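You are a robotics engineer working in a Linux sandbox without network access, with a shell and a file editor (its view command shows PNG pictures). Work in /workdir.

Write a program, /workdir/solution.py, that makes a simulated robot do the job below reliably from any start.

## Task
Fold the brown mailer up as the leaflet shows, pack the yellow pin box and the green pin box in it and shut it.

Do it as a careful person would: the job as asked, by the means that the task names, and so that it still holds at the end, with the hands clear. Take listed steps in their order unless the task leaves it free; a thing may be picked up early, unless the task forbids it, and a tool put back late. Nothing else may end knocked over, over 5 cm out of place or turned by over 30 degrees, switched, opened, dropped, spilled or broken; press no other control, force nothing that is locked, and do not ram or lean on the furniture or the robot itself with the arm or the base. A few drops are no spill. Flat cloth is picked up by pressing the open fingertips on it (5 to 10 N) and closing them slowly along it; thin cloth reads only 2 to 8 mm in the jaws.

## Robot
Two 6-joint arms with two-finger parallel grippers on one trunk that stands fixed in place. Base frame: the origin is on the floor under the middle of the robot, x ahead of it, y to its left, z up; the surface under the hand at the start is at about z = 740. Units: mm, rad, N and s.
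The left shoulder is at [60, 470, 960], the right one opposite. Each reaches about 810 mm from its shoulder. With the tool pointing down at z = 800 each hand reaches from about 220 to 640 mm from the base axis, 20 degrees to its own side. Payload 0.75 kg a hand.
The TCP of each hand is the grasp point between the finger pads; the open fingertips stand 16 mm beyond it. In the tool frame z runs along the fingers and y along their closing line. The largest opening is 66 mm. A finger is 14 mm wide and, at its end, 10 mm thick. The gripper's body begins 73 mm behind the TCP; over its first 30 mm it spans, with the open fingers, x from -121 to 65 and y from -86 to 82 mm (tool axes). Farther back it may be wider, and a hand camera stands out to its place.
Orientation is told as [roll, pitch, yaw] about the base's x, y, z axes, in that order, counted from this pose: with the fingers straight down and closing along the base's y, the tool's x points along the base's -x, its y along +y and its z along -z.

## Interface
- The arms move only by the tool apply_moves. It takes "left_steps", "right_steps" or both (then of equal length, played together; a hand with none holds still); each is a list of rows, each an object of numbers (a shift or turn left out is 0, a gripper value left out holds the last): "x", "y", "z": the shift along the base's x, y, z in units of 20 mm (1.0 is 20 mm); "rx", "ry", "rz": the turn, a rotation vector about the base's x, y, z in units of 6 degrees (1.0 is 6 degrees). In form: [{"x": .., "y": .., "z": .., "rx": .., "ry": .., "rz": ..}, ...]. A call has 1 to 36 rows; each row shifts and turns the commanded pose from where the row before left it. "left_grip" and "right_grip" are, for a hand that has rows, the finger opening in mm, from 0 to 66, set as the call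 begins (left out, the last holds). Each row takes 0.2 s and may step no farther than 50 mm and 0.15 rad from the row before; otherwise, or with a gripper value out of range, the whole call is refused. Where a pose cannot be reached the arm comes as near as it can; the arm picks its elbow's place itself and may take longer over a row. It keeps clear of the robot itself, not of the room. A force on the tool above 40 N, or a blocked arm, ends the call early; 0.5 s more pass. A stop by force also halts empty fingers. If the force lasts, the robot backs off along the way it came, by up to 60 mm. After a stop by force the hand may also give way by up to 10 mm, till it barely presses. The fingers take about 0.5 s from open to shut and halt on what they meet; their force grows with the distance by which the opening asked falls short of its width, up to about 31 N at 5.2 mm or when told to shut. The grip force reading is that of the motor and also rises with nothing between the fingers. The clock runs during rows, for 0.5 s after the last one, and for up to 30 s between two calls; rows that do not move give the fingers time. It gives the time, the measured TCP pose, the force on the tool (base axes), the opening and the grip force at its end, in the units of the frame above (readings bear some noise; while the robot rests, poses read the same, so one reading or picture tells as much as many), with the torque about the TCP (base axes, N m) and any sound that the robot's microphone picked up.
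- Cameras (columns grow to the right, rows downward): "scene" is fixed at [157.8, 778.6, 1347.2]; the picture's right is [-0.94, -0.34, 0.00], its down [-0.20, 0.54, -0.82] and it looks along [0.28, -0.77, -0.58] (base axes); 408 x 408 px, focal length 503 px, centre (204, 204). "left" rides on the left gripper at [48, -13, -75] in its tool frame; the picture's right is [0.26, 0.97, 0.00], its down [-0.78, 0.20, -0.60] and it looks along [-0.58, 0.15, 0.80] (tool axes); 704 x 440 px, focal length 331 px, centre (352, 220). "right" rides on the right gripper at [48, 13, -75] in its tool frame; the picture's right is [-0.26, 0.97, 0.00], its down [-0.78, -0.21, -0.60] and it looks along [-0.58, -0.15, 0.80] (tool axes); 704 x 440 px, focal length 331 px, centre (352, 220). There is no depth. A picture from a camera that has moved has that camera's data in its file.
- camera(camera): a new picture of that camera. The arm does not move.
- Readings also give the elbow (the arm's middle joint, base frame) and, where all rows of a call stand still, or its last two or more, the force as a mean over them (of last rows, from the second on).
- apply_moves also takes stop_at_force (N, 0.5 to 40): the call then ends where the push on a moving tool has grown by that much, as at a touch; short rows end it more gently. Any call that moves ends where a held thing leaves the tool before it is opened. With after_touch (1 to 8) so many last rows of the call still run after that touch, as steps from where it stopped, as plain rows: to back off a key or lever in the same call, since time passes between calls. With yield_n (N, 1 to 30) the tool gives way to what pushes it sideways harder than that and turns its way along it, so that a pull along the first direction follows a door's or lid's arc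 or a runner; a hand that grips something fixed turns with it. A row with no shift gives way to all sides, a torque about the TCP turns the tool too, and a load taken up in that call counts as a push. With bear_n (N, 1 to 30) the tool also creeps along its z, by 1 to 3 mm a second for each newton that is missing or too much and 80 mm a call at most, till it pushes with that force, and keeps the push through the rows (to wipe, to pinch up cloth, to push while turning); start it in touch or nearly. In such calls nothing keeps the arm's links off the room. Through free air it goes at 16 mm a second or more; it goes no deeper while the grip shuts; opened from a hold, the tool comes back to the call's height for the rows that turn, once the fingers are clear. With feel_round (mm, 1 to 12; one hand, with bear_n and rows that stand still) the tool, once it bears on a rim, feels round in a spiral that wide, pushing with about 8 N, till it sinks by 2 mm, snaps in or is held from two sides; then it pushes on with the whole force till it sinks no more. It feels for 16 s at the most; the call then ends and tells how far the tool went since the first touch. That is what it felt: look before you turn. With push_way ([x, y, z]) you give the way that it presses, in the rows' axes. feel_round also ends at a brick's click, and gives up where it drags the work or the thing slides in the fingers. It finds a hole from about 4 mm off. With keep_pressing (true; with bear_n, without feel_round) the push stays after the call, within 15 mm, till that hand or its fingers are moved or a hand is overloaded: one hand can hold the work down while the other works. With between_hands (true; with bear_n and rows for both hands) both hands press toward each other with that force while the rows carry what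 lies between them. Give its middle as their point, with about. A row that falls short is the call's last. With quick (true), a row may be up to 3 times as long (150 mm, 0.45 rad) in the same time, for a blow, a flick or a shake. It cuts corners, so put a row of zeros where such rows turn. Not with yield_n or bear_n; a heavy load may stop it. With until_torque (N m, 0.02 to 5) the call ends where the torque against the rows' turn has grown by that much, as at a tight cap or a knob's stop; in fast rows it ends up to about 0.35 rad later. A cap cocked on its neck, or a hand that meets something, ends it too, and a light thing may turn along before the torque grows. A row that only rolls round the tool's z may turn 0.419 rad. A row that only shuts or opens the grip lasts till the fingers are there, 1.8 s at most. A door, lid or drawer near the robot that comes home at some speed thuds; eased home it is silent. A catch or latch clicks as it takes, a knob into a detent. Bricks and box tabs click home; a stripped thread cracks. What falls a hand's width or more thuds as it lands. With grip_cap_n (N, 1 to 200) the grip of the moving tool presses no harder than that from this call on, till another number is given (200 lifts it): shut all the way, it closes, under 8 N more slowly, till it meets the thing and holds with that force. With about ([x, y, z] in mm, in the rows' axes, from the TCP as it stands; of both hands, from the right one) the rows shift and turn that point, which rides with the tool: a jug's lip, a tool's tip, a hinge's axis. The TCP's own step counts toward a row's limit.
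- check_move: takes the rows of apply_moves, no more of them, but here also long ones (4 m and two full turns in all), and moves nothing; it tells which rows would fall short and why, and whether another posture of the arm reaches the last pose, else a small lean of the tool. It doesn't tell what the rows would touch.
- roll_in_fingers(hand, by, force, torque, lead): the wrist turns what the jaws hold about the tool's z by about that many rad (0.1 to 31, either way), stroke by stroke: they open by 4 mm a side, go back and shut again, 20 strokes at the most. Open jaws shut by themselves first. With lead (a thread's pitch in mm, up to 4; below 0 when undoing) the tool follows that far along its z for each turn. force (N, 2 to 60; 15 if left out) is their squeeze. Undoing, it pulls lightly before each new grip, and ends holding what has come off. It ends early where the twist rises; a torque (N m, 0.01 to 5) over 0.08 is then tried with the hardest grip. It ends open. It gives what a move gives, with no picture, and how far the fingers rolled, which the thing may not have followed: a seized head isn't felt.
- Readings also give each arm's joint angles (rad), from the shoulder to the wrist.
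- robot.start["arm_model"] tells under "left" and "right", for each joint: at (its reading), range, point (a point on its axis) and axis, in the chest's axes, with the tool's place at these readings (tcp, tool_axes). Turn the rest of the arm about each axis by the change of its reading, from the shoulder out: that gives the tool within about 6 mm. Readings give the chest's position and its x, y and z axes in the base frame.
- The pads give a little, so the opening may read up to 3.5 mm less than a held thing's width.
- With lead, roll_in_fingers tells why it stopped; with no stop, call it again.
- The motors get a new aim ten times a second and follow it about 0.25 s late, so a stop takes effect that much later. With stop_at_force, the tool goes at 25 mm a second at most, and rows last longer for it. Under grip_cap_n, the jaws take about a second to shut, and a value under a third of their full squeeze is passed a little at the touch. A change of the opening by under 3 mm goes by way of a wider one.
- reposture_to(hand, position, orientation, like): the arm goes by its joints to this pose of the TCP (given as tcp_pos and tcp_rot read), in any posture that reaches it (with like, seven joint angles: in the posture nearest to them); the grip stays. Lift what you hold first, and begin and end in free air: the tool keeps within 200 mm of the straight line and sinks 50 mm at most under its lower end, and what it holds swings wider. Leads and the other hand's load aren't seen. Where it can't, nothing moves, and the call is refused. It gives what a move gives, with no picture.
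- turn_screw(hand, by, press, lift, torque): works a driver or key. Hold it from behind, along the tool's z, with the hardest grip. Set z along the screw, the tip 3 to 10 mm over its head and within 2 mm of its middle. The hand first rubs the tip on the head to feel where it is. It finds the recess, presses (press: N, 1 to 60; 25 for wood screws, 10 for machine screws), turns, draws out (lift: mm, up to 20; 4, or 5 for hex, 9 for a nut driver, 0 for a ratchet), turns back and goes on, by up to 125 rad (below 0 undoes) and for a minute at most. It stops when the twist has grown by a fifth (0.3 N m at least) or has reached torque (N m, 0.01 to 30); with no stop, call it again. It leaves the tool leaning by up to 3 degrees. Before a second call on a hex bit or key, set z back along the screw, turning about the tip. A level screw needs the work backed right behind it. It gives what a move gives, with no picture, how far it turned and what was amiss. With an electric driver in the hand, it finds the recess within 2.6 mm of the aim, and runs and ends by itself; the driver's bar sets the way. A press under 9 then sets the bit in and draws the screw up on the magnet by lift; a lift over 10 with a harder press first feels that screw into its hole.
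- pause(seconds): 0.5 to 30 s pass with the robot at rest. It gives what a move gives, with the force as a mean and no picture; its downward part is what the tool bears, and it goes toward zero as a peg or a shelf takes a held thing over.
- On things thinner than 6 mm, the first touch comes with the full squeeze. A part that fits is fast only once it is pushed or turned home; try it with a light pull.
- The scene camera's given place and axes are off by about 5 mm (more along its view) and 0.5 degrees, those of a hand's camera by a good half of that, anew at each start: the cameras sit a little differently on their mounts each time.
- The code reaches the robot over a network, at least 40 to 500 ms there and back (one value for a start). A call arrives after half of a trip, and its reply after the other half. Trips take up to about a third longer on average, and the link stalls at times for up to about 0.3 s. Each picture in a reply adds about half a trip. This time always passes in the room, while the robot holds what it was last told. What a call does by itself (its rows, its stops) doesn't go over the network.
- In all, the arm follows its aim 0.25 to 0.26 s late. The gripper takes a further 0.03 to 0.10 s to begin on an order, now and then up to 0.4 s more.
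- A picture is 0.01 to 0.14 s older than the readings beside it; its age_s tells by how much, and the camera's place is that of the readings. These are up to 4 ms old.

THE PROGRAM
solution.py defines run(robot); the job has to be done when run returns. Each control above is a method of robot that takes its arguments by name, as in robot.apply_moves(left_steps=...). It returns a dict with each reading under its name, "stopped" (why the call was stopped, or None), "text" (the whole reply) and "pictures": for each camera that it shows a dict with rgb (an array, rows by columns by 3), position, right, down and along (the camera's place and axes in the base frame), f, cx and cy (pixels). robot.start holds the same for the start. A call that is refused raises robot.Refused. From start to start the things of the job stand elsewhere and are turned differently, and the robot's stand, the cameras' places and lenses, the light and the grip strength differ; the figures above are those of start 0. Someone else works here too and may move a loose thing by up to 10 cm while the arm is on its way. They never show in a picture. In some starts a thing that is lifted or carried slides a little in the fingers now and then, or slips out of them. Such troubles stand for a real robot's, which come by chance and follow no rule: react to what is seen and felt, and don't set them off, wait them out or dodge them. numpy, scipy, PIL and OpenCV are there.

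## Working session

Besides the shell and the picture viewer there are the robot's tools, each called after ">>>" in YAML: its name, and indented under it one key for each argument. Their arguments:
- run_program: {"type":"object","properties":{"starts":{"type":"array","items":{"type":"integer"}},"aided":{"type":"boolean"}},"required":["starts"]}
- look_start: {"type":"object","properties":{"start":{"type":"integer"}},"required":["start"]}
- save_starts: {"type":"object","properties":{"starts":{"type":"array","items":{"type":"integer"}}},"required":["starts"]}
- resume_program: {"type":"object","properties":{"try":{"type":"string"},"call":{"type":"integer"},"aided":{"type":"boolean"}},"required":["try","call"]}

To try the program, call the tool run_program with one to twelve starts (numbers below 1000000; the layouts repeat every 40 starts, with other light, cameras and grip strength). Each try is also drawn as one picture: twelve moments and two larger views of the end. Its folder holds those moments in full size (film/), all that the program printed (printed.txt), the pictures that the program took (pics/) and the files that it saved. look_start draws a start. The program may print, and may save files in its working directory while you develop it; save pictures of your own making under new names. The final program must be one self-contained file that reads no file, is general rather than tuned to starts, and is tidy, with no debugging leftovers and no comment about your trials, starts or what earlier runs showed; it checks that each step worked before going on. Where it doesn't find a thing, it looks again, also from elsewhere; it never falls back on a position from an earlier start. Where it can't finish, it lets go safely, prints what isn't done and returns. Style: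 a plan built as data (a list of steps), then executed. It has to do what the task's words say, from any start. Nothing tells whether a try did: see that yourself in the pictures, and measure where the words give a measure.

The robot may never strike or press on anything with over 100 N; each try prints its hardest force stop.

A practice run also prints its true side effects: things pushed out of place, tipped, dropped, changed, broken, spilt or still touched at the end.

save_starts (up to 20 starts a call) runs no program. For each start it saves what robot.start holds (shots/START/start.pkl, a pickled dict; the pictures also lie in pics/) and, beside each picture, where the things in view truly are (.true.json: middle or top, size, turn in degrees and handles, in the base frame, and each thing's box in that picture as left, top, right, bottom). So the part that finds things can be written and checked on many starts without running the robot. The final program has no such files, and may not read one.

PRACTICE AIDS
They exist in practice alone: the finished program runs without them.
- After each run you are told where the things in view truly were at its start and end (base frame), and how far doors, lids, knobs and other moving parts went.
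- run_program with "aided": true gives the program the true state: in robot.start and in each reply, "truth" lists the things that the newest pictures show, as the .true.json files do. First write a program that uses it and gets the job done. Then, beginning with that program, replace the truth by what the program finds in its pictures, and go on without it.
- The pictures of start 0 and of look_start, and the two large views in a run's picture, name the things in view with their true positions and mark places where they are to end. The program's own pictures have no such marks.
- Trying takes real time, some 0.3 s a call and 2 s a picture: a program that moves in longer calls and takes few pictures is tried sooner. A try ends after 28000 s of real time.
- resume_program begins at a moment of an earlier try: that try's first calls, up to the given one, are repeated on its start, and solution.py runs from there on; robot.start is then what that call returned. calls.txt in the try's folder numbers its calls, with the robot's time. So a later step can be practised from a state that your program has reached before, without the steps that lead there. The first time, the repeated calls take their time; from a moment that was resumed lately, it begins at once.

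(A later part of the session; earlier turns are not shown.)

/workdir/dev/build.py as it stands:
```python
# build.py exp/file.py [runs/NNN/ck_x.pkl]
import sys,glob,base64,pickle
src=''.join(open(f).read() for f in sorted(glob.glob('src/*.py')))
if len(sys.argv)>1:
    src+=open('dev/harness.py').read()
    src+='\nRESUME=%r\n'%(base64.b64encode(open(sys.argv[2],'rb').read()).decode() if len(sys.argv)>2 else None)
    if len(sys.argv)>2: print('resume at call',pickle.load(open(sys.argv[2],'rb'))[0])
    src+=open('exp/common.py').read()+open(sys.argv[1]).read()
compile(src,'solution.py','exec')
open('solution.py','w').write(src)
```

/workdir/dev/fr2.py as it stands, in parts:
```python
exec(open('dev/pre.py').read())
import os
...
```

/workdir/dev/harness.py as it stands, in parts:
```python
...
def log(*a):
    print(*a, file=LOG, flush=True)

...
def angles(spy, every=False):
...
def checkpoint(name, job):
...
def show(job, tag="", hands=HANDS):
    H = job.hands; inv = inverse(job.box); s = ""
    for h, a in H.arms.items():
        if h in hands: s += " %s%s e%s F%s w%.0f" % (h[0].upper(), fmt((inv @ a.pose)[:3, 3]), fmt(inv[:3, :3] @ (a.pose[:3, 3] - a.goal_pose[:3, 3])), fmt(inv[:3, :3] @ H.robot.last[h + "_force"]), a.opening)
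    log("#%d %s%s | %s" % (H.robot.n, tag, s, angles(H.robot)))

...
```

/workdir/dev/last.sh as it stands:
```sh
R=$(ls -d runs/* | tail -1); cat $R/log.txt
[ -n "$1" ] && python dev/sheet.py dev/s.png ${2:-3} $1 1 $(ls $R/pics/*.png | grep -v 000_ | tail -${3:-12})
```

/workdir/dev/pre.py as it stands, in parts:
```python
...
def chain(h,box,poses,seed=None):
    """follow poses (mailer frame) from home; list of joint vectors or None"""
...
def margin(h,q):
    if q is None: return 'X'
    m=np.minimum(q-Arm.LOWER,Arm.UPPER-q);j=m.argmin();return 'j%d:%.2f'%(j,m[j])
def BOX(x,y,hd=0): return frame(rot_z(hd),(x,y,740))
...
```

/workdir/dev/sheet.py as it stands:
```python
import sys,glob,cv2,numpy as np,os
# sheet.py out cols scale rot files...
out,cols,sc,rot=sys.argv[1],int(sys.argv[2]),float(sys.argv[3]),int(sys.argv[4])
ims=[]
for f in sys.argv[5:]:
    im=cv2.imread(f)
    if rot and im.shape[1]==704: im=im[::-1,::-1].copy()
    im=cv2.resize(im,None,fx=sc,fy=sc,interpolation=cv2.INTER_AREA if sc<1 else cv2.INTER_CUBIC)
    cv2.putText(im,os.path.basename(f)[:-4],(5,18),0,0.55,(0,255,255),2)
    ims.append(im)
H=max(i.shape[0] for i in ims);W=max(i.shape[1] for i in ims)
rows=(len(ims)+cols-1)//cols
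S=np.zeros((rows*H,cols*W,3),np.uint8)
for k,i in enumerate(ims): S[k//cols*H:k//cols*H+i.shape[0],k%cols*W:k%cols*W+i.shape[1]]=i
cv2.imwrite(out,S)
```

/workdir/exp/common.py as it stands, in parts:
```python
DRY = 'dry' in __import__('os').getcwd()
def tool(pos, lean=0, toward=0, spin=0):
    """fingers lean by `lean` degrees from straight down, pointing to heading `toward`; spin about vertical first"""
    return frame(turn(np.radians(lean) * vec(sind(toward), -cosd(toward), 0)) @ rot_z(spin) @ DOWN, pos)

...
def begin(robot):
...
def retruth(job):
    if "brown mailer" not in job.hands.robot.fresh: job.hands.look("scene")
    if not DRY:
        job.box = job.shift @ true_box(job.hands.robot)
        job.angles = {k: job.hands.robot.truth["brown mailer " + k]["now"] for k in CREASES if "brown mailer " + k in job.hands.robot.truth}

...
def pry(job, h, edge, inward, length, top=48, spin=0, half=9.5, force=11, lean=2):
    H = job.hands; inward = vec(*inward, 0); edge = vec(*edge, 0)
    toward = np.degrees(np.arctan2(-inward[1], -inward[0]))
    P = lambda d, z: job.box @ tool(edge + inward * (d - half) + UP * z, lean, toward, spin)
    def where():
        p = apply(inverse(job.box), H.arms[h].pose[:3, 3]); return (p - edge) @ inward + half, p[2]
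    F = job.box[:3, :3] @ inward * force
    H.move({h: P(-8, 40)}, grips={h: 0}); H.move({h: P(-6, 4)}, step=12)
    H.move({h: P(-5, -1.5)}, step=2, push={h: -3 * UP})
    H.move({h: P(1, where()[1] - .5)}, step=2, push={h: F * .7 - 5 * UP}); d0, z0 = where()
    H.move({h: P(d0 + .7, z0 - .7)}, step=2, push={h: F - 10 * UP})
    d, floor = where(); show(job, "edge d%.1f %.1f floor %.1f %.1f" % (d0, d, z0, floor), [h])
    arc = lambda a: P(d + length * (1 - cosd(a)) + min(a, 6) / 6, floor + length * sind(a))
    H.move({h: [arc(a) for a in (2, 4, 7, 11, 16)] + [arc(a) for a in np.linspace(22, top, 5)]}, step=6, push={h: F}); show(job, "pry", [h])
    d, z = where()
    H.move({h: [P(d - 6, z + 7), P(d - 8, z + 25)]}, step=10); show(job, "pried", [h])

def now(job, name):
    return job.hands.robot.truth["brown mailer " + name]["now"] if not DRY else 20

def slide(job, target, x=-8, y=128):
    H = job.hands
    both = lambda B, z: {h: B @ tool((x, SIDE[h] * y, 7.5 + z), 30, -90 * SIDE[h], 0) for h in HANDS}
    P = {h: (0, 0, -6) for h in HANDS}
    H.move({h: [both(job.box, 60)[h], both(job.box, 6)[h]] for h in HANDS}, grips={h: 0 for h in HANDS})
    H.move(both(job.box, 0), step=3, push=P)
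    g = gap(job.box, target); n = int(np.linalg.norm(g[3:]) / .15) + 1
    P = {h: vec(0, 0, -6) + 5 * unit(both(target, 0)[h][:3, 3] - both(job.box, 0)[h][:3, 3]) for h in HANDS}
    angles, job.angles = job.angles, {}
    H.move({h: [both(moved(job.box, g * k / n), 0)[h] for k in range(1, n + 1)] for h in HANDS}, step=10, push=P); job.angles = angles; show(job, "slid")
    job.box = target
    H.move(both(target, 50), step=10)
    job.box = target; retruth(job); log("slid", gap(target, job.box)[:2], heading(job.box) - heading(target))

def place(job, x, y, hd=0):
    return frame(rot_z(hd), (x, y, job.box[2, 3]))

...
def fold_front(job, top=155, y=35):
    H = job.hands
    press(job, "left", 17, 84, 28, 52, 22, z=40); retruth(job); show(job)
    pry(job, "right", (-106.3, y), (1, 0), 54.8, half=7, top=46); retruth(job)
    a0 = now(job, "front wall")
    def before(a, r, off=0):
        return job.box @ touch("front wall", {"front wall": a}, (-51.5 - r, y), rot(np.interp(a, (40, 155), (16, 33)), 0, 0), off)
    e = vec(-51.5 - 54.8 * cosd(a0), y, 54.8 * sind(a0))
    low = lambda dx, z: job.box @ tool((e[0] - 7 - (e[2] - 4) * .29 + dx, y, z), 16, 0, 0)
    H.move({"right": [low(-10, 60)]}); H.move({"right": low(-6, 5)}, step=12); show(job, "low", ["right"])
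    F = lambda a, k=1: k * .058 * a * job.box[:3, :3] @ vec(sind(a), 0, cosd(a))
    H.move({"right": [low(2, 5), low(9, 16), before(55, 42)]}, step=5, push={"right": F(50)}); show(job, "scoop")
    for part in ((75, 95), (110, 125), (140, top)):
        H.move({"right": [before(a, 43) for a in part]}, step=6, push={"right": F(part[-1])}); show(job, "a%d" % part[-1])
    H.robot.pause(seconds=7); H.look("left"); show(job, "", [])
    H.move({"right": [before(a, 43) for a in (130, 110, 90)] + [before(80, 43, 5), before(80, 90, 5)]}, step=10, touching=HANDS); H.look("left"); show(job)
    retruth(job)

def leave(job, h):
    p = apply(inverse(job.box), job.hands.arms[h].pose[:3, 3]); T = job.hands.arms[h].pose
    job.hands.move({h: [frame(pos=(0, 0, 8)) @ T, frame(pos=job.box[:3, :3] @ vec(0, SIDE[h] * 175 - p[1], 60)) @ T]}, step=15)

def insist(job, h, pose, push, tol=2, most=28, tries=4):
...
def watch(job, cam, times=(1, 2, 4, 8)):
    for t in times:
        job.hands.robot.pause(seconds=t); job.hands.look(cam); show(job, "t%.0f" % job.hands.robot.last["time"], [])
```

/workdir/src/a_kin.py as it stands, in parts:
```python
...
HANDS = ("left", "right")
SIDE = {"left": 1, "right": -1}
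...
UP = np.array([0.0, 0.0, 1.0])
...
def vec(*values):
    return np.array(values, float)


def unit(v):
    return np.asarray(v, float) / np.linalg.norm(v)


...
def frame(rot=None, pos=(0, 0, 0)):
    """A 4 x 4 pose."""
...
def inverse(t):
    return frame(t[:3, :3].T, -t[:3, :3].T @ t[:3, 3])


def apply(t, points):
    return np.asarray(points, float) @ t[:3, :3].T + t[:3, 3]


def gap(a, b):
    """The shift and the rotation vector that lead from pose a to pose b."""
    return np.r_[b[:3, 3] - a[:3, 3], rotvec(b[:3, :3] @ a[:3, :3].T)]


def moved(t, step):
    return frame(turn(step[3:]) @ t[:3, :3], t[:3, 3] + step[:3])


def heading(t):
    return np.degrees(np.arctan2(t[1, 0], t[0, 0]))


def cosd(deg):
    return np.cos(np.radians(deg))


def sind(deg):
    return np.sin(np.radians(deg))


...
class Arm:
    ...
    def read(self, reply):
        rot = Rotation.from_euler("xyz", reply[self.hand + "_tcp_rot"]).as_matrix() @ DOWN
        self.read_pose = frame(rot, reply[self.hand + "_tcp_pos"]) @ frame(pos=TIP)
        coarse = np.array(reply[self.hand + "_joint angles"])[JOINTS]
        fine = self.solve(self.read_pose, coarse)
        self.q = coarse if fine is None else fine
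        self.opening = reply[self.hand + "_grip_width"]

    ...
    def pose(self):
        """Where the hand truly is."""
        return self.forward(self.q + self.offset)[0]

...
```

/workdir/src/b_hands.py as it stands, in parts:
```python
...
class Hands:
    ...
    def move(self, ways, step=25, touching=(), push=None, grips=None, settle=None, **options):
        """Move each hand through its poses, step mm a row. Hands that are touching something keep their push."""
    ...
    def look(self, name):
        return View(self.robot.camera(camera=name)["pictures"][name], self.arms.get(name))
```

>>> resume_program:
  try: "runs/033_start38"
  call: 89
  aided: true

```text
start 38: the program ran to its end; ended at 206 s after 9 calls; force stops 1, the hardest at 40 N; side effects: pin mailer is still touched; pin mailer lid is still touched; pin mailer flap is still touched; pin mailer left back ear is still touched; picture: runs/034_start38/film.png
truly, at the start (base frame, mm): brown mailer middle [343.0, 13.0, 741.0], turned -92.0 degrees; yellow pin box middle [388.0, 283.0, 748.0], turned -130.0 degrees; brown mailer inside top [347.0, 12.0, 743.0], turned -92.0 degrees; green pin box middle [416.0, -288.0, 748.0], turned 139.0 degrees; brown mailer left outer wall middle [347.0, 133.0, 741.0], turned to -0.0 degrees (shut 90.0, open 0.0); brown mailer left wall top middle [348.0, 164.0, 741.0], turned to -0.0 degrees (shut 90.0, open 0.0); brown mailer left front ear middle [269.0, 127.0, 741.0], turned to -0.0 degrees (shut 90.0, open 0.0); brown mailer left inner wall middle [349.0, 194.0, 741.0], turned to -0.0 degrees (shut 90.0, open 0.0); brown mailer left back ear middle [424.0, 123.0, 741.0], turned to 0.0 degrees (shut 90.0, open 0.0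); brown mailer front wall middle [265.0, 15.0, 741.0], turned to 0.0 degrees (shut 90.0, open 0.0); brown mailer back wall middle [423.0, 10.0, 741.0], turned to -0.0 degrees (shut 90.0, open 0.0); brown mailer left lid wing middle [503.0, 110.0, 741.0], turned to 0.0 degrees (shut 90.0, open 0.0); brown mailer right wall top middle [339.0, -139.0, 741.0], turned to -0.0 degrees (shut 90.0, open 0.0); brown mailer right outer wall middle [340.0, -108.0, 741.0], turned to -0.0 degrees (shut 90.0, open 0.0); brown mailer right inner wall middle [338.0, -169.0, 741.0], turned to -0.0 degrees (shut 90.0, open 0.0); brown mailer right back ear middle [418.0, -102.0, 741.0], turned to 0.0 degrees (shut 90.0, open 0.0)
truly, at the end (base frame, mm): brown mailer middle [384.0, -12.0, 749.0], turned -95.0 degrees; yellow pin box middle [388.0, 283.0, 748.0], turned -130.0 degrees; brown mailer inside top [388.0, -12.0, 751.0], turned -95.0 degrees; green pin box middle [416.0, -288.0, 748.0], turned 139.0 degrees; brown mailer left outer wall middle [394.0, 108.0, 741.0], turned to 4.9 degrees (shut 90.0, open 0.0); brown mailer left back ear middle [453.0, 96.0, 765.0], turned to -11.6 degrees (shut 90.0, open 0.0); brown mailer left wall top middle [396.0, 139.0, 742.0], turned to 0.4 degrees (shut 90.0, open 0.0); brown mailer left inner wall middle [399.0, 169.0, 742.0], turned to -0.0 degrees (shut 90.0, open 0.0); brown mailer back wall middle [439.0, -14.0, 776.0], turned to 81.9 degrees (shut 90.0, open 0.0); brown mailer right outer wall middle [374.0, -132.0, 759.0], turned to -0.1 degrees (shut 90.0, open 0.0); brown mailer front wall middle [306.0, -6.0, 749.0], turned to 0.1 degrees (shut 90.0, open 0.0); brown mailer left front ear middle [316.0, 106.0, 742.0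], turned to 4.4 degrees (shut 90.0, open 0.0); brown mailer left lid wing middle [461.0, 92.0, 844.0], turned to 0.3 degrees (shut 90.0, open 0.0); brown mailer right front ear middle [298.0, -117.0, 759.0], turned to 0.0 degrees (shut 90.0, open 0.0); brown mailer right back ear middle [434.0, -126.0, 784.0], turned to -10.8 degrees (shut 90.0, open 0.0); brown mailer lid middle [453.0, -9.0, 852.0], turned to -2.5 degrees (shut 90.0, open 0.0)
truly, parts that move: brown mailer left outer wall turns from 90 (shut) to 0 (open) degrees: -0 at the start, -0 to 5 on the way, 4.9 at the end; brown mailer left wall top turns from 90 (shut) to 0 (open) degrees: -0 at the start, -0 to 0.4 on the way, 0.4 at the end; brown mailer left front ear turns from 90 (shut) to 0 (open) degrees: -0 at the start, -0 to 4.5 on the way, 4.4 at the end; brown mailer left inner wall turns from 90 (shut) to 0 (open) degrees: -0 at the start, -0 to -0 on the way, -0 at the end; brown mailer left back ear turns from 90 (shut) to 0 (open) degrees: 0 at the start, -13.1 to 0 on the way, -11.6 at the end; brown mailer front wall turns from 90 (shut) to 0 (open) degrees: 0 at the start, 0 to 0.1 on the way, 0.1 at the end; brown mailer back wall turns from 90 (shut) to 0 (open) degrees: -0 at the start, -0 to 147.2 on the way, 81.9 at the end; brown mailer left lid wing turns from 90 (shut) to 0 (open) degrees: 0 at the start, 0 to 1.4 on the way, 0.3 at the end
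TROUBLE a move was stopped: stopped in row 7 (right hand): the force on the tool passed its limit at 40 N (the readings are from after the stop); the commanded pose is now the measured one pry2(job, "right", (-106.3, 35), (1, 0), 54.8, half=7); retruth(job)
```

```bash
cd /workdir; sh dev/last.sh
```

```text
#93 slid L(83,154,7) e(-1,-3,-0) F(-14,4,8) w0 R(121,-98,8) e(2,-2,0) F(-12,-8,6) w0 | B=78 lbe=-11 rbe=-11 rw=2 M=(380,-13,741)/-97/0
slid [-23.7  -3.4] -8.006584612739845
#97  L(17,84,8) e(0,0,-0) F(6,-1,18) w28 R(39,-119,61) e(3,2,3) F(6,5,-8) w0 | B=78 lbe=-11 rbe=-11 rw=1 M=(381,-12,741)/-97/0
== checkpoint hold call 97 time 204.0
TROUBLE a move was stopped: stopped in row 7 (right hand): the force on the tool passed its limit at 40 N (the readings are from after the stop); the commanded pose is now the measured one
```

```bash
cd /workdir; python - <<'EOF'
s=open('exp/common.py').read()
a=s.index("def slide(");b=s.index("def place(")
s=s[:a]+'''def wait(job, h, x=-10, y=215, z=90):
    return job.box @ tool((x, SIDE[h] * y, z), 20, -90 * SIDE[h], 0)

def slide(job, target, x=-15, y=140, force=12):
    H = job.hands
    both = lambda B, z: {h: B @ tool((x, SIDE[h] * y, 7.5 + z), 30, -90 * SIDE[h], 0) for h in HANDS}
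    H.move({h: [both(job.box, 60)[h], both(job.box, 8)[h]] for h in HANDS}, grips={h: 0 for h in HANDS})
    H.move(both(job.box, 0), step=3, push={h: (0, 0, -force) for h in HANDS}); show(job, "on")
    g = gap(job.box, target); n = int(np.linalg.norm(g[3:]) / .15) + 1
    P = {h: force * (.5 * unit(both(target, 0)[h][:3, 3] - both(job.box, 0)[h][:3, 3]) - UP) for h in HANDS}
    angles, job.angles = job.angles, {}
    H.move({h: [both(moved(job.box, g * k / n), 0)[h] for k in range(1, n + 1)] for h in HANDS}, step=10, push=P); job.angles = angles
    job.box = target; show(job, "slid")
    H.move({h: [both(target, 15)[h], wait(job, h)] for h in HANDS}, step=20)
    retruth(job); log("slid", gap(target, job.box)[:2], heading(job.box) - heading(target))

'''+s[b:]
open('exp/common.py','w').write(s)
s=open('exp/e8.py').read()
s=s.replace(", x=-5)",")").replace('17, 84, 28, 52, 22, z=40','8, 84, 20, 52, 22, z=40').replace("(-106.3, 35)","(-106.3, 55)")
s=s.replace("H.move({h: P(-8, 40)}, grips={h: 0})","H.move({h: [job.box @ tool((-110, -170, 80), 0, 0, 0), P(-8, 40)]}, grips={h: 0})")
open('exp/e8.py','w').write(s)
EOF
python dev/build.py exp/e8.py runs/033_start38/ck_back.pkl; python dev/dry.py 38
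```

```text
resume at call 89
dry ok, time 35
WARN {'hands': -1} H.move({h: P(-6, -1)}, step=2, push={h: -1 * UP}); show(job, "down", [
WARN {'hands': -1} H.play({h: [arm.goal] * 10}, bear_n=force, push_way=way); show(job, "b
WARN {'hands': -1} H.move({h: [arc(a) for a in part]}, step=4, push={h: (0, 0, 0)}, bear_
```

```bash
cd /workdir; sed -i 's/(-106.3, 55)/(-106.3, 40)/' exp/e8.py; python dev/build.py exp/e8.py runs/033_start38/ck_back.pkl; python dev/dry.py 38
```

```text
resume at call 89
dry ok, time 35
```

>>> resume_program:
  try: "runs/033_start38"
  call: 89
  aided: true

```text
start 38: the program ran to its end; ended at 220 s after 16 calls; force stops 1, the hardest at 40 N; side effects: pin mailer is still touched; picture: runs/035_start38/film.png
truly, at the start (base frame, mm): brown mailer middle [343.0, 13.0, 741.0], turned -92.0 degrees; yellow pin box middle [388.0, 283.0, 748.0], turned -130.0 degrees; brown mailer inside top [347.0, 12.0, 743.0], turned -92.0 degrees; green pin box middle [416.0, -288.0, 748.0], turned 139.0 degrees; brown mailer left outer wall middle [347.0, 133.0, 741.0], turned to -0.0 degrees (shut 90.0, open 0.0); brown mailer left wall top middle [348.0, 164.0, 741.0], turned to -0.0 degrees (shut 90.0, open 0.0); brown mailer left front ear middle [269.0, 127.0, 741.0], turned to -0.0 degrees (shut 90.0, open 0.0); brown mailer left inner wall middle [349.0, 194.0, 741.0], turned to -0.0 degrees (shut 90.0, open 0.0); brown mailer left back ear middle [424.0, 123.0, 741.0], turned to 0.0 degrees (shut 90.0, open 0.0); brown mailer front wall middle [265.0, 15.0, 741.0], turned to 0.0 degrees (shut 90.0, open 0.0); brown mailer back wall middle [423.0, 10.0, 741.0], turned to -0.0 degrees (shut 90.0, open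 0.0); brown mailer left lid wing middle [503.0, 110.0, 741.0], turned to 0.0 degrees (shut 90.0, open 0.0); brown mailer right wall top middle [339.0, -139.0, 741.0], turned to -0.0 degrees (shut 90.0, open 0.0); brown mailer right outer wall middle [340.0, -108.0, 741.0], turned to -0.0 degrees (shut 90.0, open 0.0); brown mailer right inner wall middle [338.0, -169.0, 741.0], turned to -0.0 degrees (shut 90.0, open 0.0); brown mailer right back ear middle [418.0, -102.0, 741.0], turned to 0.0 degrees (shut 90.0, open 0.0)
truly, at the end (base frame, mm): brown mailer middle [409.0, -10.0, 741.0], turned -88.0 degrees; yellow pin box middle [388.0, 283.0, 748.0], turned -130.0 degrees; brown mailer inside top [413.0, -10.0, 743.0], turned -88.0 degrees; green pin box middle [416.0, -288.0, 748.0], turned 139.0 degrees; brown mailer left outer wall middle [406.0, 111.0, 742.0], turned to 0.2 degrees (shut 90.0, open 0.0); brown mailer left back ear middle [469.0, 104.0, 765.0], turned to -10.8 degrees (shut 90.0, open 0.0); brown mailer left wall top middle [405.0, 142.0, 742.0], turned to 0.1 degrees (shut 90.0, open 0.0); brown mailer front wall middle [330.0, -12.0, 742.0], turned to 0.9 degrees (shut 90.0, open 0.0); brown mailer left front ear middle [329.0, 100.0, 742.0], turned to 0.6 degrees (shut 90.0, open 0.0); brown mailer left inner wall middle [404.0, 172.0, 742.0], turned to 0.0 degrees (shut 90.0, open 0.0); brown mailer back wall middle [468.0, -8.0, 768.0], turned to 73.7 degrees (shut 90.0, open 0.0); brown mailer left lid wing middle [488.0, 94.0, 843.0], turned to 0.3 degrees (shut 90.0, open 0.0); brown mailer lid middle [490.0, -8.0, 842.0], turned to -0.4 degrees (shut 90.0, open 0.0); brown mailer right front ear middle [335.0, -124.0, 742.0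], turned to 0.0 degrees (shut 90.0, open 0.0); brown mailer right outer wall middle [412.0, -131.0, 741.0], turned to 0.0 degrees (shut 90.0, open 0.0); brown mailer right back ear middle [475.0, -120.0, 765.0], turned to -10.8 degrees (shut 90.0, open 0.0)
truly, parts that move: brown mailer left outer wall turns from 90 (shut) to 0 (open) degrees: -0 at the start, -0 to 0.3 on the way, 0.2 at the end; brown mailer left wall top turns from 90 (shut) to 0 (open) degrees: -0 at the start, -0 to 0.3 on the way, 0.1 at the end; brown mailer left front ear turns from 90 (shut) to 0 (open) degrees: -0 at the start, -0 to 0.6 on the way, 0.6 at the end; brown mailer left inner wall turns from 90 (shut) to 0 (open) degrees: -0 at the start, -0 to -0 on the way, 0 at the end; brown mailer left back ear turns from 90 (shut) to 0 (open) degrees: 0 at the start, -10.8 to 0 on the way, -10.8 at the end; brown mailer front wall turns from 90 (shut) to 0 (open) degrees: 0 at the start, 0 to 1 on the way, 0.9 at the end; brown mailer back wall turns from 90 (shut) to 0 (open) degrees: -0 at the start, -0 to 87.2 on the way, 73.7 at the end; brown mailer left lid wing turns from 90 (shut) to 0 (open) degrees: 0 at the start, 0 to 0.3 on the way, 0.3 at the end
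TROUBLE a move was stopped: stopped in row 2 (right hand): the force on the tool passed its limit at 40 N (the readings are from after the stop) (hand on the other arm); the commanded pose is now the measured one pry2(job, "right", (-106.3, 40), (1, 0), 54.8, half=7); retruth(job)
```

```bash
cd /workdir; sh dev/last.sh
```

```text
#92 on L(-15,141,7) e(0,1,-0) F(-5,7,12) w0 R(-15,-141,6) e(0,-1,-2) F(-5,-6,8) w0 | ?B=87 lbe=-11 rbe=-11 rw=4 M=(295,-27,742)/-97/0
#93 slid L(-17,137,7) e(-2,-3,-1) F(-12,4,11) w0 R(-15,-143,6) e(0,-3,-2) F(-14,-8,9) w0 | B=80 lbe=-11 rbe=-11 rw=4 M=(401,-14,742)/-90/0
slid [-3.7 -4.7] -1.0731642734713374
#97  L(8,83,8) e(0,-1,-0) F(7,-3,19) w20 R(-2,-211,88) e(0,-1,-2) F(7,4,-6) w0 | B=80 lbe=-11 ?rbe=-11 rw=4 M=(401,-13,741)/-90/0
== checkpoint hold call 97 time 204.6
#99 above R(-120,40,4) e(0,0,0) F(-9,-22,3) w0 | B=80 lbe=-11 rbe=-11 ?rw=4 M=(401,-13,741)/-90/0
#100 down R(-119,41,0) e(0,1,1) F(-11,-25,6) w0 | B=80 lbe=-11 rbe=-11 ?rw=4 M=(401,-13,741)/-90/0
#101 bear d-1.4 z0.4 R(-115,46,0) e(5,6,1) F(-20,-28,10) w0 | B=80 lbe=-11 rbe=-11 ?rw=4 M=(402,-13,741)/-90/0
time: 213.6
left_tcp_pos: [427.6, 84.7, 770.7]
left_tcp_rot: [-0.037, -0.984, -1.513]
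left_force: [4.2, 0.4, 19.7]
left_mean force: [3.23, -1.19, 19.78]
left_ft_torque: [0.08, -0.35, -0.05]
left_grip_
#103 pry d27.0 z15.4 R(-86,45,15) e(28,5,9) F(-5,-9,-5) w0 | B=80 lbe=-11 rbe=-11 ?rw=4 M=(404,-12,741)/-90/0
#104 pry d69.8 z38.0 R(-43,49,38) e(69,9,22) F(-21,-32,0) w0 | B=79 lbe=-11 rbe=-11 rw=3 M=(404,-12,741)/-90/0
TROUBLE a move was stopped: stopped in row 2 (right hand): the force on the tool passed its limit at 40 N (the readings are from after the stop) (hand on the other arm); the commanded pose is now the measured one
```

```bash
cd /workdir; cat > exp/e9.py <<'EOF'
def trial(job, h, edge, inward, length, name, spin=0, half=9.5, force=11, lean=2, down=10):
    H = job.hands; inward = vec(*inward, 0); edge = vec(*edge, 0)
    toward = np.degrees(np.arctan2(-inward[1], -inward[0]))
    P = lambda d, z: job.box @ tool(edge + inward * (d - half) + UP * z, lean, toward, spin)
    def where():
        p = apply(inverse(job.box), H.arms[h].pose[:3, 3]); return (p - edge) @ inward + half, p[2]
    out = []
    def note(): out.append("(%.1f %.1f %.1f)" % (*where(), now(job, name)))
    F = job.box[:3, :3] @ inward * force
    H.move({h: P(-8, 30)}, grips={h: 0}); H.move({h: P(-7, 4)}, step=12)
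    H.move({h: P(-6, -1.5)}, step=2, push={h: -3 * UP}); note()
    H.move({h: P(0, where()[1] - .5)}, step=2, push={h: F * .7 - down / 2 * UP}); d0, z0 = where(); note()
    H.move({h: P(d0 + .7, z0 - .7)}, step=2, push={h: F - down * UP}); note()
    d, floor = where()
    arc = lambda a: P(d + length * (1 - cosd(a)) + min(a, 6) / 6, floor + length * sind(a))
    for a in (1, 2.5, 4, 7, 12):
        H.move({h: arc(a)}, step=2, push={h: F}, touching=[h]); note()
    log(spin, lean, force, down, " ".join(out), angles(H.robot)[-22:])
    H.move({h: [P(-8, 16), P(-8, 30)]}, step=10)
    if now(job, name) > 1.5:
        H.move({h: P(20, 20)}); H.move({h: P(20, 3)}, step=5, push={h: -4 * UP}); H.move({h: P(20, 30)})
    retruth(job)

def main(robot):
    job, H = begin(robot)
    retruth(job)
    H.move({"right": [job.box @ tool((-110, -170, 80), 0, 0, 0), job.box @ tool((-120, 20, 40), 0, 0, 0)]})
    for spin, half, force, lean in ((0, 7, 11, 2), (0, 7, 6, 0), (0, 7, 11, -3), (-90, 9.5, 11, 2), (-90, 9.5, 6, 2), (-90, 9.5, 11, -3)):
        trial(job, "right", (-106.3, 25), (1, 0), 54.8, "front wall", spin, half, force, lean)
EOF
python dev/build.py exp/e9.py runs/035_start38/ck_hold.pkl; python dev/dry.py 38
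```

```text
resume at call 97
dry ok, time 103
```

>>> resume_program:
  try: "runs/035_start38"
  call: 97
  aided: true

```text
start 38: the program ran to its end; ended at 290 s after 67 calls; force stops 0; side effects: pin mailer is still touched; picture: runs/036_start38/film.png
truly, at the start (base frame, mm): brown mailer middle [343.0, 13.0, 741.0], turned -92.0 degrees; yellow pin box middle [388.0, 283.0, 748.0], turned -130.0 degrees; brown mailer inside top [347.0, 12.0, 743.0], turned -92.0 degrees; green pin box middle [416.0, -288.0, 748.0], turned 139.0 degrees; brown mailer left outer wall middle [347.0, 133.0, 741.0], turned to -0.0 degrees (shut 90.0, open 0.0); brown mailer left wall top middle [348.0, 164.0, 741.0], turned to -0.0 degrees (shut 90.0, open 0.0); brown mailer left front ear middle [269.0, 127.0, 741.0], turned to -0.0 degrees (shut 90.0, open 0.0); brown mailer left inner wall middle [349.0, 194.0, 741.0], turned to -0.0 degrees (shut 90.0, open 0.0); brown mailer left back ear middle [424.0, 123.0, 741.0], turned to 0.0 degrees (shut 90.0, open 0.0); brown mailer front wall middle [265.0, 15.0, 741.0], turned to 0.0 degrees (shut 90.0, open 0.0); brown mailer back wall middle [423.0, 10.0, 741.0], turned to -0.0 degrees (shut 90.0, open 0.0); brown mailer left lid wing middle [503.0, 110.0, 741.0], turned to 0.0 degrees (shut 90.0, open 0.0); brown mailer right wall top middle [339.0, -139.0, 741.0], turned to -0.0 degrees (shut 90.0, open 0.0); brown mailer right outer wall middle [340.0, -108.0, 741.0], turned to -0.0 degrees (shut 90.0, open 0.0); brown mailer right inner wall middle [338.0, -169.0, 741.0], turned to -0.0 degrees (shut 90.0, open 0.0); brown mailer right back ear middle [418.0, -102.0, 741.0], turned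 to 0.0 degrees (shut 90.0, open 0.0)
truly, at the end (base frame, mm): brown mailer middle [404.0, -12.0, 741.0], turned -90.0 degrees; yellow pin box middle [388.0, 283.0, 748.0], turned -130.0 degrees; brown mailer inside top [408.0, -12.0, 743.0], turned -90.0 degrees; green pin box middle [416.0, -288.0, 748.0], turned 139.0 degrees; brown mailer left outer wall middle [403.0, 109.0, 742.0], turned to 1.0 degrees (shut 90.0, open 0.0); brown mailer left back ear middle [463.0, 100.0, 766.0], turned to -10.7 degrees (shut 90.0, open 0.0); brown mailer left wall top middle [403.0, 140.0, 742.0], turned to 0.1 degrees (shut 90.0, open 0.0); brown mailer front wall middle [325.0, -12.0, 742.0], turned to 0.1 degrees (shut 90.0, open 0.0); brown mailer left front ear middle [326.0, 100.0, 742.0], turned to 0.6 degrees (shut 90.0, open 0.0); brown mailer left inner wall middle [403.0, 170.0, 743.0], turned to 0.0 degrees (shut 90.0, open 0.0); brown mailer back wall middle [460.0, -12.0, 769.0], turned to 80.2 degrees (shut 90.0, open 0.0); brown mailer left lid wing middle [473.0, 90.0, 845.0], turned to 0.3 degrees (shut 90.0, open 0.0); brown mailer lid middle [473.0, -12.0, 845.0], turned to -0.0 degrees (shut 90.0, open 0.0); brown mailer right front ear middle [327.0, -125.0, 742.0], turned to 0.0 degrees (shut 90.0, open 0.0); brown mailer right outer wall middle [404.0, -133.0, 742.0], turned to 0.0 degrees (shut 90.0, open 0.0); brown mailer tuck flap middle [486.0, -11.0, 918.0], turned to 0.1 degrees (shut 90.0, open 0.0)
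truly, parts that move: brown mailer left outer wall turns from 90 (shut) to 0 (open) degrees: -0 at the start, -0 to 1.1 on the way, 1 at the end; brown mailer left wall top turns from 90 (shut) to 0 (open) degrees: -0 at the start, -0 to 0.3 on the way, 0.1 at the end; brown mailer left front ear turns from 90 (shut) to 0 (open) degrees: -0 at the start, -0 to 0.6 on the way, 0.6 at the end; brown mailer left inner wall turns from 90 (shut) to 0 (open) degrees: -0 at the start, -0 to -0 on the way, 0 at the end; brown mailer left back ear turns from 90 (shut) to 0 (open) degrees: 0 at the start, -10.8 to 0 on the way, -10.7 at the end; brown mailer front wall turns from 90 (shut) to 0 (open) degrees: 0 at the start, 0 to 9.3 on the way, 0.1 at the end; brown mailer back wall turns from 90 (shut) to 0 (open) degrees: -0 at the start, -0 to 87.2 on the way, 80.2 at the end; brown mailer left lid wing turns from 90 (shut) to 0 (open) degrees: 0 at the start, 0 to 0.3 on the way, 0.3 at the end
```

```bash
cd /workdir; sh dev/last.sh
```

```text
0 2 11 10 (-6.1 0.2 0.1) (-2.1 0.2 0.1) (-2.0 0.2 0.1) (-2.0 2.0 1.8) (-1.0 4.9 1.9) (7.8 10.8 1.3) (9.5 13.7 1.3) (10.3 18.1 1.3)  M=(402,-13,741)/-89/0
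0 0 6 10 (-6.7 -0.0 1.3) (-2.8 -0.0 1.3) (-2.5 -0.0 1.3) (-1.9 0.7 1.2) (-1.6 3.6 1.3) (4.4 7.9 1.3) (5.1 11.1 1.3) (5.5 14.3 1.3)  M=(403,-13,741)/-89/0
0 -3 11 10 (-6.1 0.5 1.3) (-2.7 0.3 1.2) (-2.5 0.3 1.2) (-2.2 2.9 1.1) (5.0 7.4 1.1) (7.7 12.6 1.1) (8.2 13.4 1.1) (9.1 18.5 1.1)  M=(403,-14,741)/-89/0
-90 2 11 10 (-5.4 0.2 1.1) (-1.8 0.2 1.1) (-1.7 0.1 1.0) (-1.3 0.7 1.6) (-0.5 2.6 3.4) (-0.3 5.0 5.9) (0.6 6.4 7.2) (1.2 8.9 9.3)  M=(404,-13,743)/-89/1
-90 2 6 10 (-6.7 0.3 -0.0) (-3.6 0.2 -0.0) (-3.4 0.0 -0.0) (-2.1 0.5 0.0) (-2.0 1.4 1.0) (-2.0 5.1 4.9) (-2.1 5.9 5.5) (-1.8 9.2 8.1)  M=(403,-12,742)/-90/0
-90 -3 11 10 (-7.3 0.2 -0.0) (-1.9 0.4 -0.0) (-1.8 0.3 -0.0) (-1.6 0.5 0.1) (-1.0 1.7 1.1) (-0.6 4.1 3.7) (-0.4 5.4 4.9) (-0.2 7.3 7.0)  M=(403,-12,742)/-90/0
```

```bash
cd /workdir; cat >> exp/common.py <<'EOF'

def front_pose(job, a, y, s0=11, off=0):
    lam = np.interp(a, (25, 70, 145), (4, 14, 26))
    u, n, f = vec(-cosd(a), 0, sind(a)), vec(sind(a), 0, cosd(a)), vec(sind(lam), 0, -cosd(lam))
    edge = vec(-51.5, y, 1.5) + 54.8 * u - 1.5 * n
    corner = edge + s0 * (f if a + lam < 90 else -u)
    return job.box @ tool(corner - (9.5 + off) * vec(cosd(lam), 0, sind(lam)), lam, 0, -90)

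def fold_front2(job, y=25, hold=7):
    H = job.hands; R = job.box[:3, :3]
    a0 = now(job, "front wall") if not DRY else 26
    job.angles = {k: v for k, v in job.angles.items() if k != "front wall"}
    F = lambda a, rad: R @ (.058 * a * vec(sind(a), 0, cosd(a)) + rad * vec(cosd(a), 0, -sind(a)))
    H.move({"right": [frame(pos=(0, 0, 25)) @ front_pose(job, a0, y, off=9), front_pose(job, a0, y, off=7)]}, step=10); show(job, "by", ["right"])
    for part, rad in (((a0,), 5), ((a0 + 10, 50, 65), 4), ((80, 95), 3), ((110, 124), 4)):
        H.move({"right": [front_pose(job, a, y) for a in part]}, step=6, push={"right": F(part[-1], rad)}); show(job, "a%d" % part[-1])
    leave(job, "left"); show(job)
    H.move({"right": [front_pose(job, a, y) for a in (135, 150)]}, step=4, push={"right": R @ vec(2, 0, -14)}); H.look("left"); show(job, "150")
    insist(job, "right", front_pose(job, 152, y), R @ vec(2, 0, -14), most=24, tries=2)
    watch(job, "left", hold)
    H.move({"right": [front_pose(job, a, y) for a in (130, 110, 90)] + [front_pose(job, 80, y, off=6), frame(pos=(0, 0, 30)) @ front_pose(job, 80, y, off=6)]}, step=10, touching=HANDS); H.look("left"); show(job)
    retruth(job)
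EOF
cat > exp/e10.py <<'EOF'
def main(robot):
    job, H = begin(robot)
    retruth(job)
    H.move({"right": [job.box @ tool((-105, -170, 80), 0, 0, -45), job.box @ tool((-115, 20, 45), 0, 0, -90)]})
    pry(job, "right", (-106.3, 25), (1, 0), 54.8, spin=-90, force=9); retruth(job); checkpoint("pried", job)
    fold_front2(job, hold=(1, 6, 10, 15)); checkpoint("front", job)
EOF
python dev/build.py exp/e10.py runs/035_start38/ck_hold.pkl; python dev/dry.py 38
```

```text
resume at call 97
TROUBLE the right hand cannot reach a place that it needs fold_front2(job, hold=(1, 6, 10, 15)); checkpoint("front", job)
dry ok, time 25
```

```bash
cd /workdir; tail -4 /tmp/dry/log.txt | cut -c1-100; cat > /tmp/t.py <<'EOF'
exec(open('dev/pre.py').read())
s=open('exp/common.py').read();exec(s[s.index('def front_pose'):s.index('def fold_front2')])
class J: box=np.eye(4)
for bx,by in((405,-10),(405,-40),(420,-40),(405,-60)):
  for y in(25,-25,-50):
    P=[tool((-105,-170,80),0,0,-45),tool((-116,y,0),2,180,-90)]+[front_pose(J,a,y) for a in(26,60,90,120,150)]
    Q=chain('right',BOX(bx,by),P);print(bx,by,y,[margin('right',q) for q in Q])
print(Q[1],Q[-1])
EOF
python /tmp/t.py
```

```text
#109 a95 L(8,83,8) e(0,-1,-0) F(0,0,-0) w20 R(-58,25,42) e(0,0,0) F(0,0,-1) w0 | ?rw=4 M=(343,13,741
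#110 a124 L(8,83,8) e(0,-1,-0) F(0,0,-0) w20 R(-37,25,35) e(0,0,0) F(0,0,-1) w0 | ?rw=4 M=(343,13,74
#111  L(8,175,68) e(0,0,0) F(0,0,-0) w20 R(-37,25,35) e(0,0,0) F(0,0,-1) w0 | ?rw=4 M=(343,13,741)/-
TROUBLE the right hand cannot reach a place that it needs
405 -10 25 ['j1:0.87', 'j1:0.26', 'j5:0.25', 'j5:0.17', 'j5:0.13', 'j5:0.08', 'j5:0.01']
405 -10 -25 ['j1:0.87', 'j5:0.38', 'j5:0.28', 'j5:0.18', 'j5:0.12', 'j5:0.05', 'j5:-0.04']
405 -10 -50 ['j1:0.87', 'j5:0.41', 'j5:0.29', 'j5:0.18', 'j5:0.11', 'j5:0.03', 'j5:-0.07']
405 -40 25 ['j1:0.93', 'j1:0.35', 'j5:0.26', 'j5:0.17', 'j5:0.12', 'j5:0.06', 'j5:-0.02']
405 -40 -25 ['j1:0.93', 'j5:0.41', 'j5:0.30', 'j5:0.18', 'j5:0.11', 'j5:0.03', 'j5:-0.07']
405 -40 -50 ['j1:0.93', 'j5:0.44', 'j5:0.32', 'j5:0.19', 'j5:0.12', 'j5:0.02', 'j5:-0.10']
420 -40 25 ['j1:0.91', 'j1:0.33', 'j5:0.29', 'j5:0.20', 'j5:0.15', 'j5:0.09', 'j5:0.02']
420 -40 -25 ['j1:0.91', 'j5:0.44', 'j5:0.33', 'j5:0.22', 'j5:0.15', 'j5:0.07', 'j5:-0.03']
420 -40 -50 ['j1:0.91', 'j5:0.47', 'j5:0.35', 'j5:0.23', 'j5:0.15', 'j5:0.06', 'j5:-0.05']
405 -60 25 ['j2:0.93', 'j5:0.38', 'j5:0.28', 'j5:0.18', 'j5:0.12', 'j5:0.05', 'j5:-0.04']
405 -60 -25 ['j2:0.93', 'j5:0.44', 'j5:0.31', 'j5:0.19', 'j5:0.11', 'j5:0.02', 'j5:-0.10']
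405 -60 -50 ['j2:0.93', 'j5:0.47', 'j5:0.34', 'j5:0.20', 'j5:0.12', 'j5:0.01', 'j5:-0.12']
[0.99 0.62 1.76 0.04 0.79 2.53] [ 1.01  0.61  1.78 -0.69  0.62  3.12]
```

```bash
cd /workdir; python - <<'EOF'
s=open('exp/common.py').read()
s=s.replace("lam, 0, -90)","lam, 0, np.interp(a, (60, 130), (-88, -66)))")
open('exp/common.py','w').write(s)
EOF
python /tmp/t.py | head -3;python dev/build.py exp/e10.py runs/035_start38/ck_hold.pkl; python dev/dry.py 38
```

```text
405 -10 25 ['j1:0.87', 'j1:0.26', 'j5:0.28', 'j5:0.21', 'j5:0.33', 'j1:0.32', 'j1:0.27']
405 -10 -25 ['j1:0.87', 'j5:0.38', 'j5:0.31', 'j5:0.21', 'j5:0.32', 'j5:0.41', 'j5:0.38']
405 -10 -50 ['j1:0.87', 'j5:0.41', 'j5:0.33', 'j5:0.22', 'j5:0.31', 'j5:0.40', 'j5:0.35']
resume at call 97
dry ok, time 29
```

>>> resume_program:
  try: "runs/035_start38"
  call: 97
  aided: true

```text
start 38: the program ran to its end; ended at 277 s after 28 calls; force stops 0; side effects: none; picture: runs/037_start38/film.png
truly, at the start (base frame, mm): brown mailer middle [343.0, 13.0, 741.0], turned -92.0 degrees; yellow pin box middle [388.0, 283.0, 748.0], turned -130.0 degrees; brown mailer inside top [347.0, 12.0, 743.0], turned -92.0 degrees; green pin box middle [416.0, -288.0, 748.0], turned 139.0 degrees; brown mailer left outer wall middle [347.0, 133.0, 741.0], turned to -0.0 degrees (shut 90.0, open 0.0); brown mailer left wall top middle [348.0, 164.0, 741.0], turned to -0.0 degrees (shut 90.0, open 0.0); brown mailer left front ear middle [269.0, 127.0, 741.0], turned to -0.0 degrees (shut 90.0, open 0.0); brown mailer left inner wall middle [349.0, 194.0, 741.0], turned to -0.0 degrees (shut 90.0, open 0.0); brown mailer left back ear middle [424.0, 123.0, 741.0], turned to 0.0 degrees (shut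 90.0, open 0.0); brown mailer front wall middle [265.0, 15.0, 741.0], turned to 0.0 degrees (shut 90.0, open 0.0); brown mailer back wall middle [423.0, 10.0, 741.0], turned to -0.0 degrees (shut 90.0, open 0.0); brown mailer left lid wing middle [503.0, 110.0, 741.0], turned to 0.0 degrees (shut 90.0, open 0.0); brown mailer right wall top middle [339.0, -139.0, 741.0], turned to -0.0 degrees (shut 90.0, open 0.0); brown mailer right outer wall middle [340.0, -108.0, 741.0], turned to -0.0 degrees (shut 90.0, open 0.0); brown mailer right inner wall middle [338.0, -169.0, 741.0], turned to -0.0 degrees (shut 90.0, open 0.0); brown mailer right back ear middle [418.0, -102.0, 741.0], turned to 0.0 degrees (shut 90.0, open 0.0)
truly, at the end (base frame, mm): brown mailer middle [469.0, -12.0, 741.0], turned -89.0 degrees; yellow pin box middle [388.0, 283.0, 748.0], turned -130.0 degrees; brown mailer inside top [473.0, -12.0, 743.0], turned -89.0 degrees; green pin box middle [416.0, -288.0, 748.0], turned 139.0 degrees; brown mailer left front ear middle [399.0, 100.0, 761.0], turned to -1.2 degrees (shut 90.0, open 0.0); brown mailer left inner wall middle [468.0, 170.0, 742.0], turned to 0.0 degrees (shut 90.0, open 0.0); brown mailer front wall middle [400.0, -12.0, 762.0], turned to 49.7 degrees (shut 90.0, open 0.0); brown mailer left wall top middle [468.0, 140.0, 742.0], turned to 0.1 degrees (shut 90.0, open 0.0); brown mailer left outer wall middle [468.0, 109.0, 742.0], turned to 0.4 degrees (shut 90.0, open 0.0); brown mailer left back ear middle [528.0, 101.0, 766.0], turned to -10.8 degrees (shut 90.0, open 0.0); brown mailer left lid wing middle [538.0, 91.0, 845.0], turned to 0.3 degrees (shut 90.0, open 0.0); brown mailer right front ear middle [402.0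, -125.0, 761.0], turned to 0.0 degrees (shut 90.0, open 0.0); brown mailer back wall middle [526.0, -11.0, 769.0], turned to 80.0 degrees (shut 90.0, open 0.0); brown mailer lid middle [539.0, -11.0, 845.0], turned to -0.0 degrees (shut 90.0, open 0.0); brown mailer right outer wall middle [471.0, -133.0, 742.0], turned to 0.1 degrees (shut 90.0, open 0.0); brown mailer right wall top middle [471.0, -164.0, 742.0], turned to 0.6 degrees (shut 90.0, open 0.0)
truly, parts that move: brown mailer left outer wall turns from 90 (shut) to 0 (open) degrees: -0 at the start, -0 to 0.9 on the way, 0.4 at the end; brown mailer left wall top turns from 90 (shut) to 0 (open) degrees: -0 at the start, -0 to 0.1 on the way, 0.1 at the end; brown mailer left front ear turns from 90 (shut) to 0 (open) degrees: -0 at the start, -1.2 to 1.4 on the way, -1.2 at the end; brown mailer left inner wall turns from 90 (shut) to 0 (open) degrees: -0 at the start, -0 to -0 on the way, 0 at the end; brown mailer left back ear turns from 90 (shut) to 0 (open) degrees: 0 at the start, -10.8 to 0 on the way, -10.8 at the end; brown mailer front wall turns from 90 (shut) to 0 (open) degrees: 0 at the start, 0 to 111.3 on the way, 49.7 at the end; brown mailer back wall turns from 90 (shut) to 0 (open) degrees: -0 at the start, -0 to 80.2 on the way, 80 at the end; brown mailer left lid wing turns from 90 (shut) to 0 (open) degrees: 0 at the start, 0 to 0.3 on the way, 0.3 at the end
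```

```bash
cd /workdir; sh dev/last.sh
```

```text
#103 edge d-1.5 -1.5 floor 0.2 0.1 R(-117,25,0) e(-1,0,1) F(2,18,9) w0 | B=80 lbe=-11 ?rbe=-11 ?rw=4 M=(401,-13,741)/-90/0
#104 pry R(-90,23,36) e(8,-2,-5) F(-5,-10,-5) w0 | F=6 B=80 lfe=1 lbe=-11 ?rbe=-11 ?rw=4 M=(403,-13,741)/-89/0
#105 pried R(-95,27,62) e(2,2,1) F(0,-2,-9) w0 | F=6 B=80 lfe=1 lbe=-11 ?rbe=-11 ?rw=4 M=(403,-13,741)/-89/0
== checkpoint pried call 105 time 218.5
#106 by R(-119,26,1) e(3,1,7) F(-5,-13,16) w0 | F=6 B=80 lfe=1 lbe=-11 ?rbe=-11 ?rw=4 M=(403,-13,741)/-89/0
#107 a6 L(7,83,8) e(0,-1,-0) F(2,0,20) w20 R(-117,27,0) e(-2,2,6) F(-16,-30,15) w0 | F=6 B=80 lfe=1 lbe=-11 ?rbe=-11 ?rw=4 M=(403,-13,741)/-89/0
#108 a65 L(7,84,8) e(0,0,-0) F(2,1,20) w20 R(-92,24,31) e(-9,-1,-7) F(-9,-6,-7) w0 | F=43 B=80 lfe=1 lbe=-11 ?rbe=-11 ?rw=4 M=(413,-12,741)/-86/0
#109 a95 L(8,84,8) e(1,0,-0) F(1,1,20) w19 R(-63,27,43) e(-5,2,1) F(-13,-17,7) w0 | F=79 B=80 lfe=1 lbe=-11 rbe=-11 ?rw=4 M=(414,-11,741)/-86/0
#110 a124 L(8,84,8) e(1,0,-0) F(1,1,20) w19 R(-40,28,35) e(-3,3,-0) F(-10,-16,8) w0 | F=111 B=80 lfe=1 lbe=-11 rbe=-11 ?rw=4 M=(414,-11,741)/-86/0
#111  L(8,173,68) e(1,-2,0) F(13,-5,-10) w20 R(-36,24,30) e(1,-1,-5) F(-6,-12,4) w0 | F=59 B=80 lfe=-1 lbe=-11 ?rbe=-11 ?rw=4 M=(453,-11,743)/-87/2
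#113 150 L(8,174,68) e(0,-1,0) F(10,-4,-10) w20 R(-25,21,11) e(-2,-4,-10) F(-10,-18,7) w0 | F=50 B=80 lfe=-1 lbe=-11 ?rbe=-11 ?rw=4 M=(466,-12,741)/-89/0
#114 insist (6,6,-12) R(-21,23,13) e(1,-2,-7) F(-2,-7,-3) w0 | F=50 B=80 lfe=-1 lbe=-11 ?rbe=-11 ?rw=4 M=(469,-11,742)/-90/0
#115 insist (-1,-2,-4) R(-23,20,10) e(-1,-5,-9) F(8,14,-8) w0 | F=50 B=80 lfe=-1 lbe=-11 ?rbe=-11 ?rw=4 M=(469,-12,741)/-89/0
#117 t239 | F=50 B=80 lfe=-1 lbe=-11 ?rbe=-11 ?rw=4 M=(469,-12,741)/-89/0
#119 t246 | F=50 B=80 lfe=-1 lbe=-11 ?rbe=-11 ?rw=4 M=(469,-12,741)/-89/0
#121 t257 | F=50 B=80 lfe=-1 lbe=-11 ?rbe=-11 ?rw=4 M=(469,-12,742)/-89/0
#123 t273 | F=50 B=80 lfe=-1 lbe=-11 ?rbe=-11 ?rw=4 M=(469,-12,742)/-89/1
#125  L(8,175,73) e(0,0,5) F(2,-1,-3) w20 R(-76,27,70) e(0,2,0) F(0,-2,-9) w0 | F=50 B=80 lfe=-1 lbe=-11 ?rbe=-11 ?rw=4 M=(469,-12,741)/-89/0
== checkpoint front call 125 time 276.3
```

```bash
cd /workdir; python - <<'EOF'
s=open('exp/e9.py').read()
s=s.replace("for a in (1, 2.5, 4, 7, 12):\n        H.move({h: arc(a)}, step=2, push={h: F}, touching=[h]); note()","for a in (3, 7, 11, 15, 19, 24):\n        H.move({h: arc(a)}, step=3, push={h: F}, touching=[h]); note()")
s=s.replace("[P(-8, 16), P(-8, 30)]","[P(-8, 26), P(-8, 40)]").replace("H.move({h: P(20, 20)}); H.move({h: P(20, 3)}, step=5, push={h: -4 * UP}); H.move({h: P(20, 30)})","log('rest', now(job, name)); H.move({h: P(20, 40)}); H.move({h: P(20, 3)}, step=5, push={h: -4 * UP}); H.move({h: P(20, 40)})")
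s=s.replace("((0, 7, 11, 2), (0, 7, 6, 0), (0, 7, 11, -3), (-90, 9.5, 11, 2), (-90, 9.5, 6, 2), (-90, 9.5, 11, -3))","((-90, 9.5, 9, 2), (-90, 9.5, 9, -5), (-90, 9.5, 14, 2), (-90, 9.5, 9, 8))")
s=s.replace("(-110, -170, 80), 0, 0, 0), job.box @ tool((-120, 20, 40), 0, 0, 0)","(-105, -170, 80), 0, 0, -45), job.box @ tool((-115, 20, 45), 0, 0, -90)")
open('exp/e9.py','w').write(s)
EOF
python dev/build.py exp/e9.py runs/035_start38/ck_hold.pkl; python dev/dry.py 38
```

```text
resume at call 97
dry ok, time 77
```

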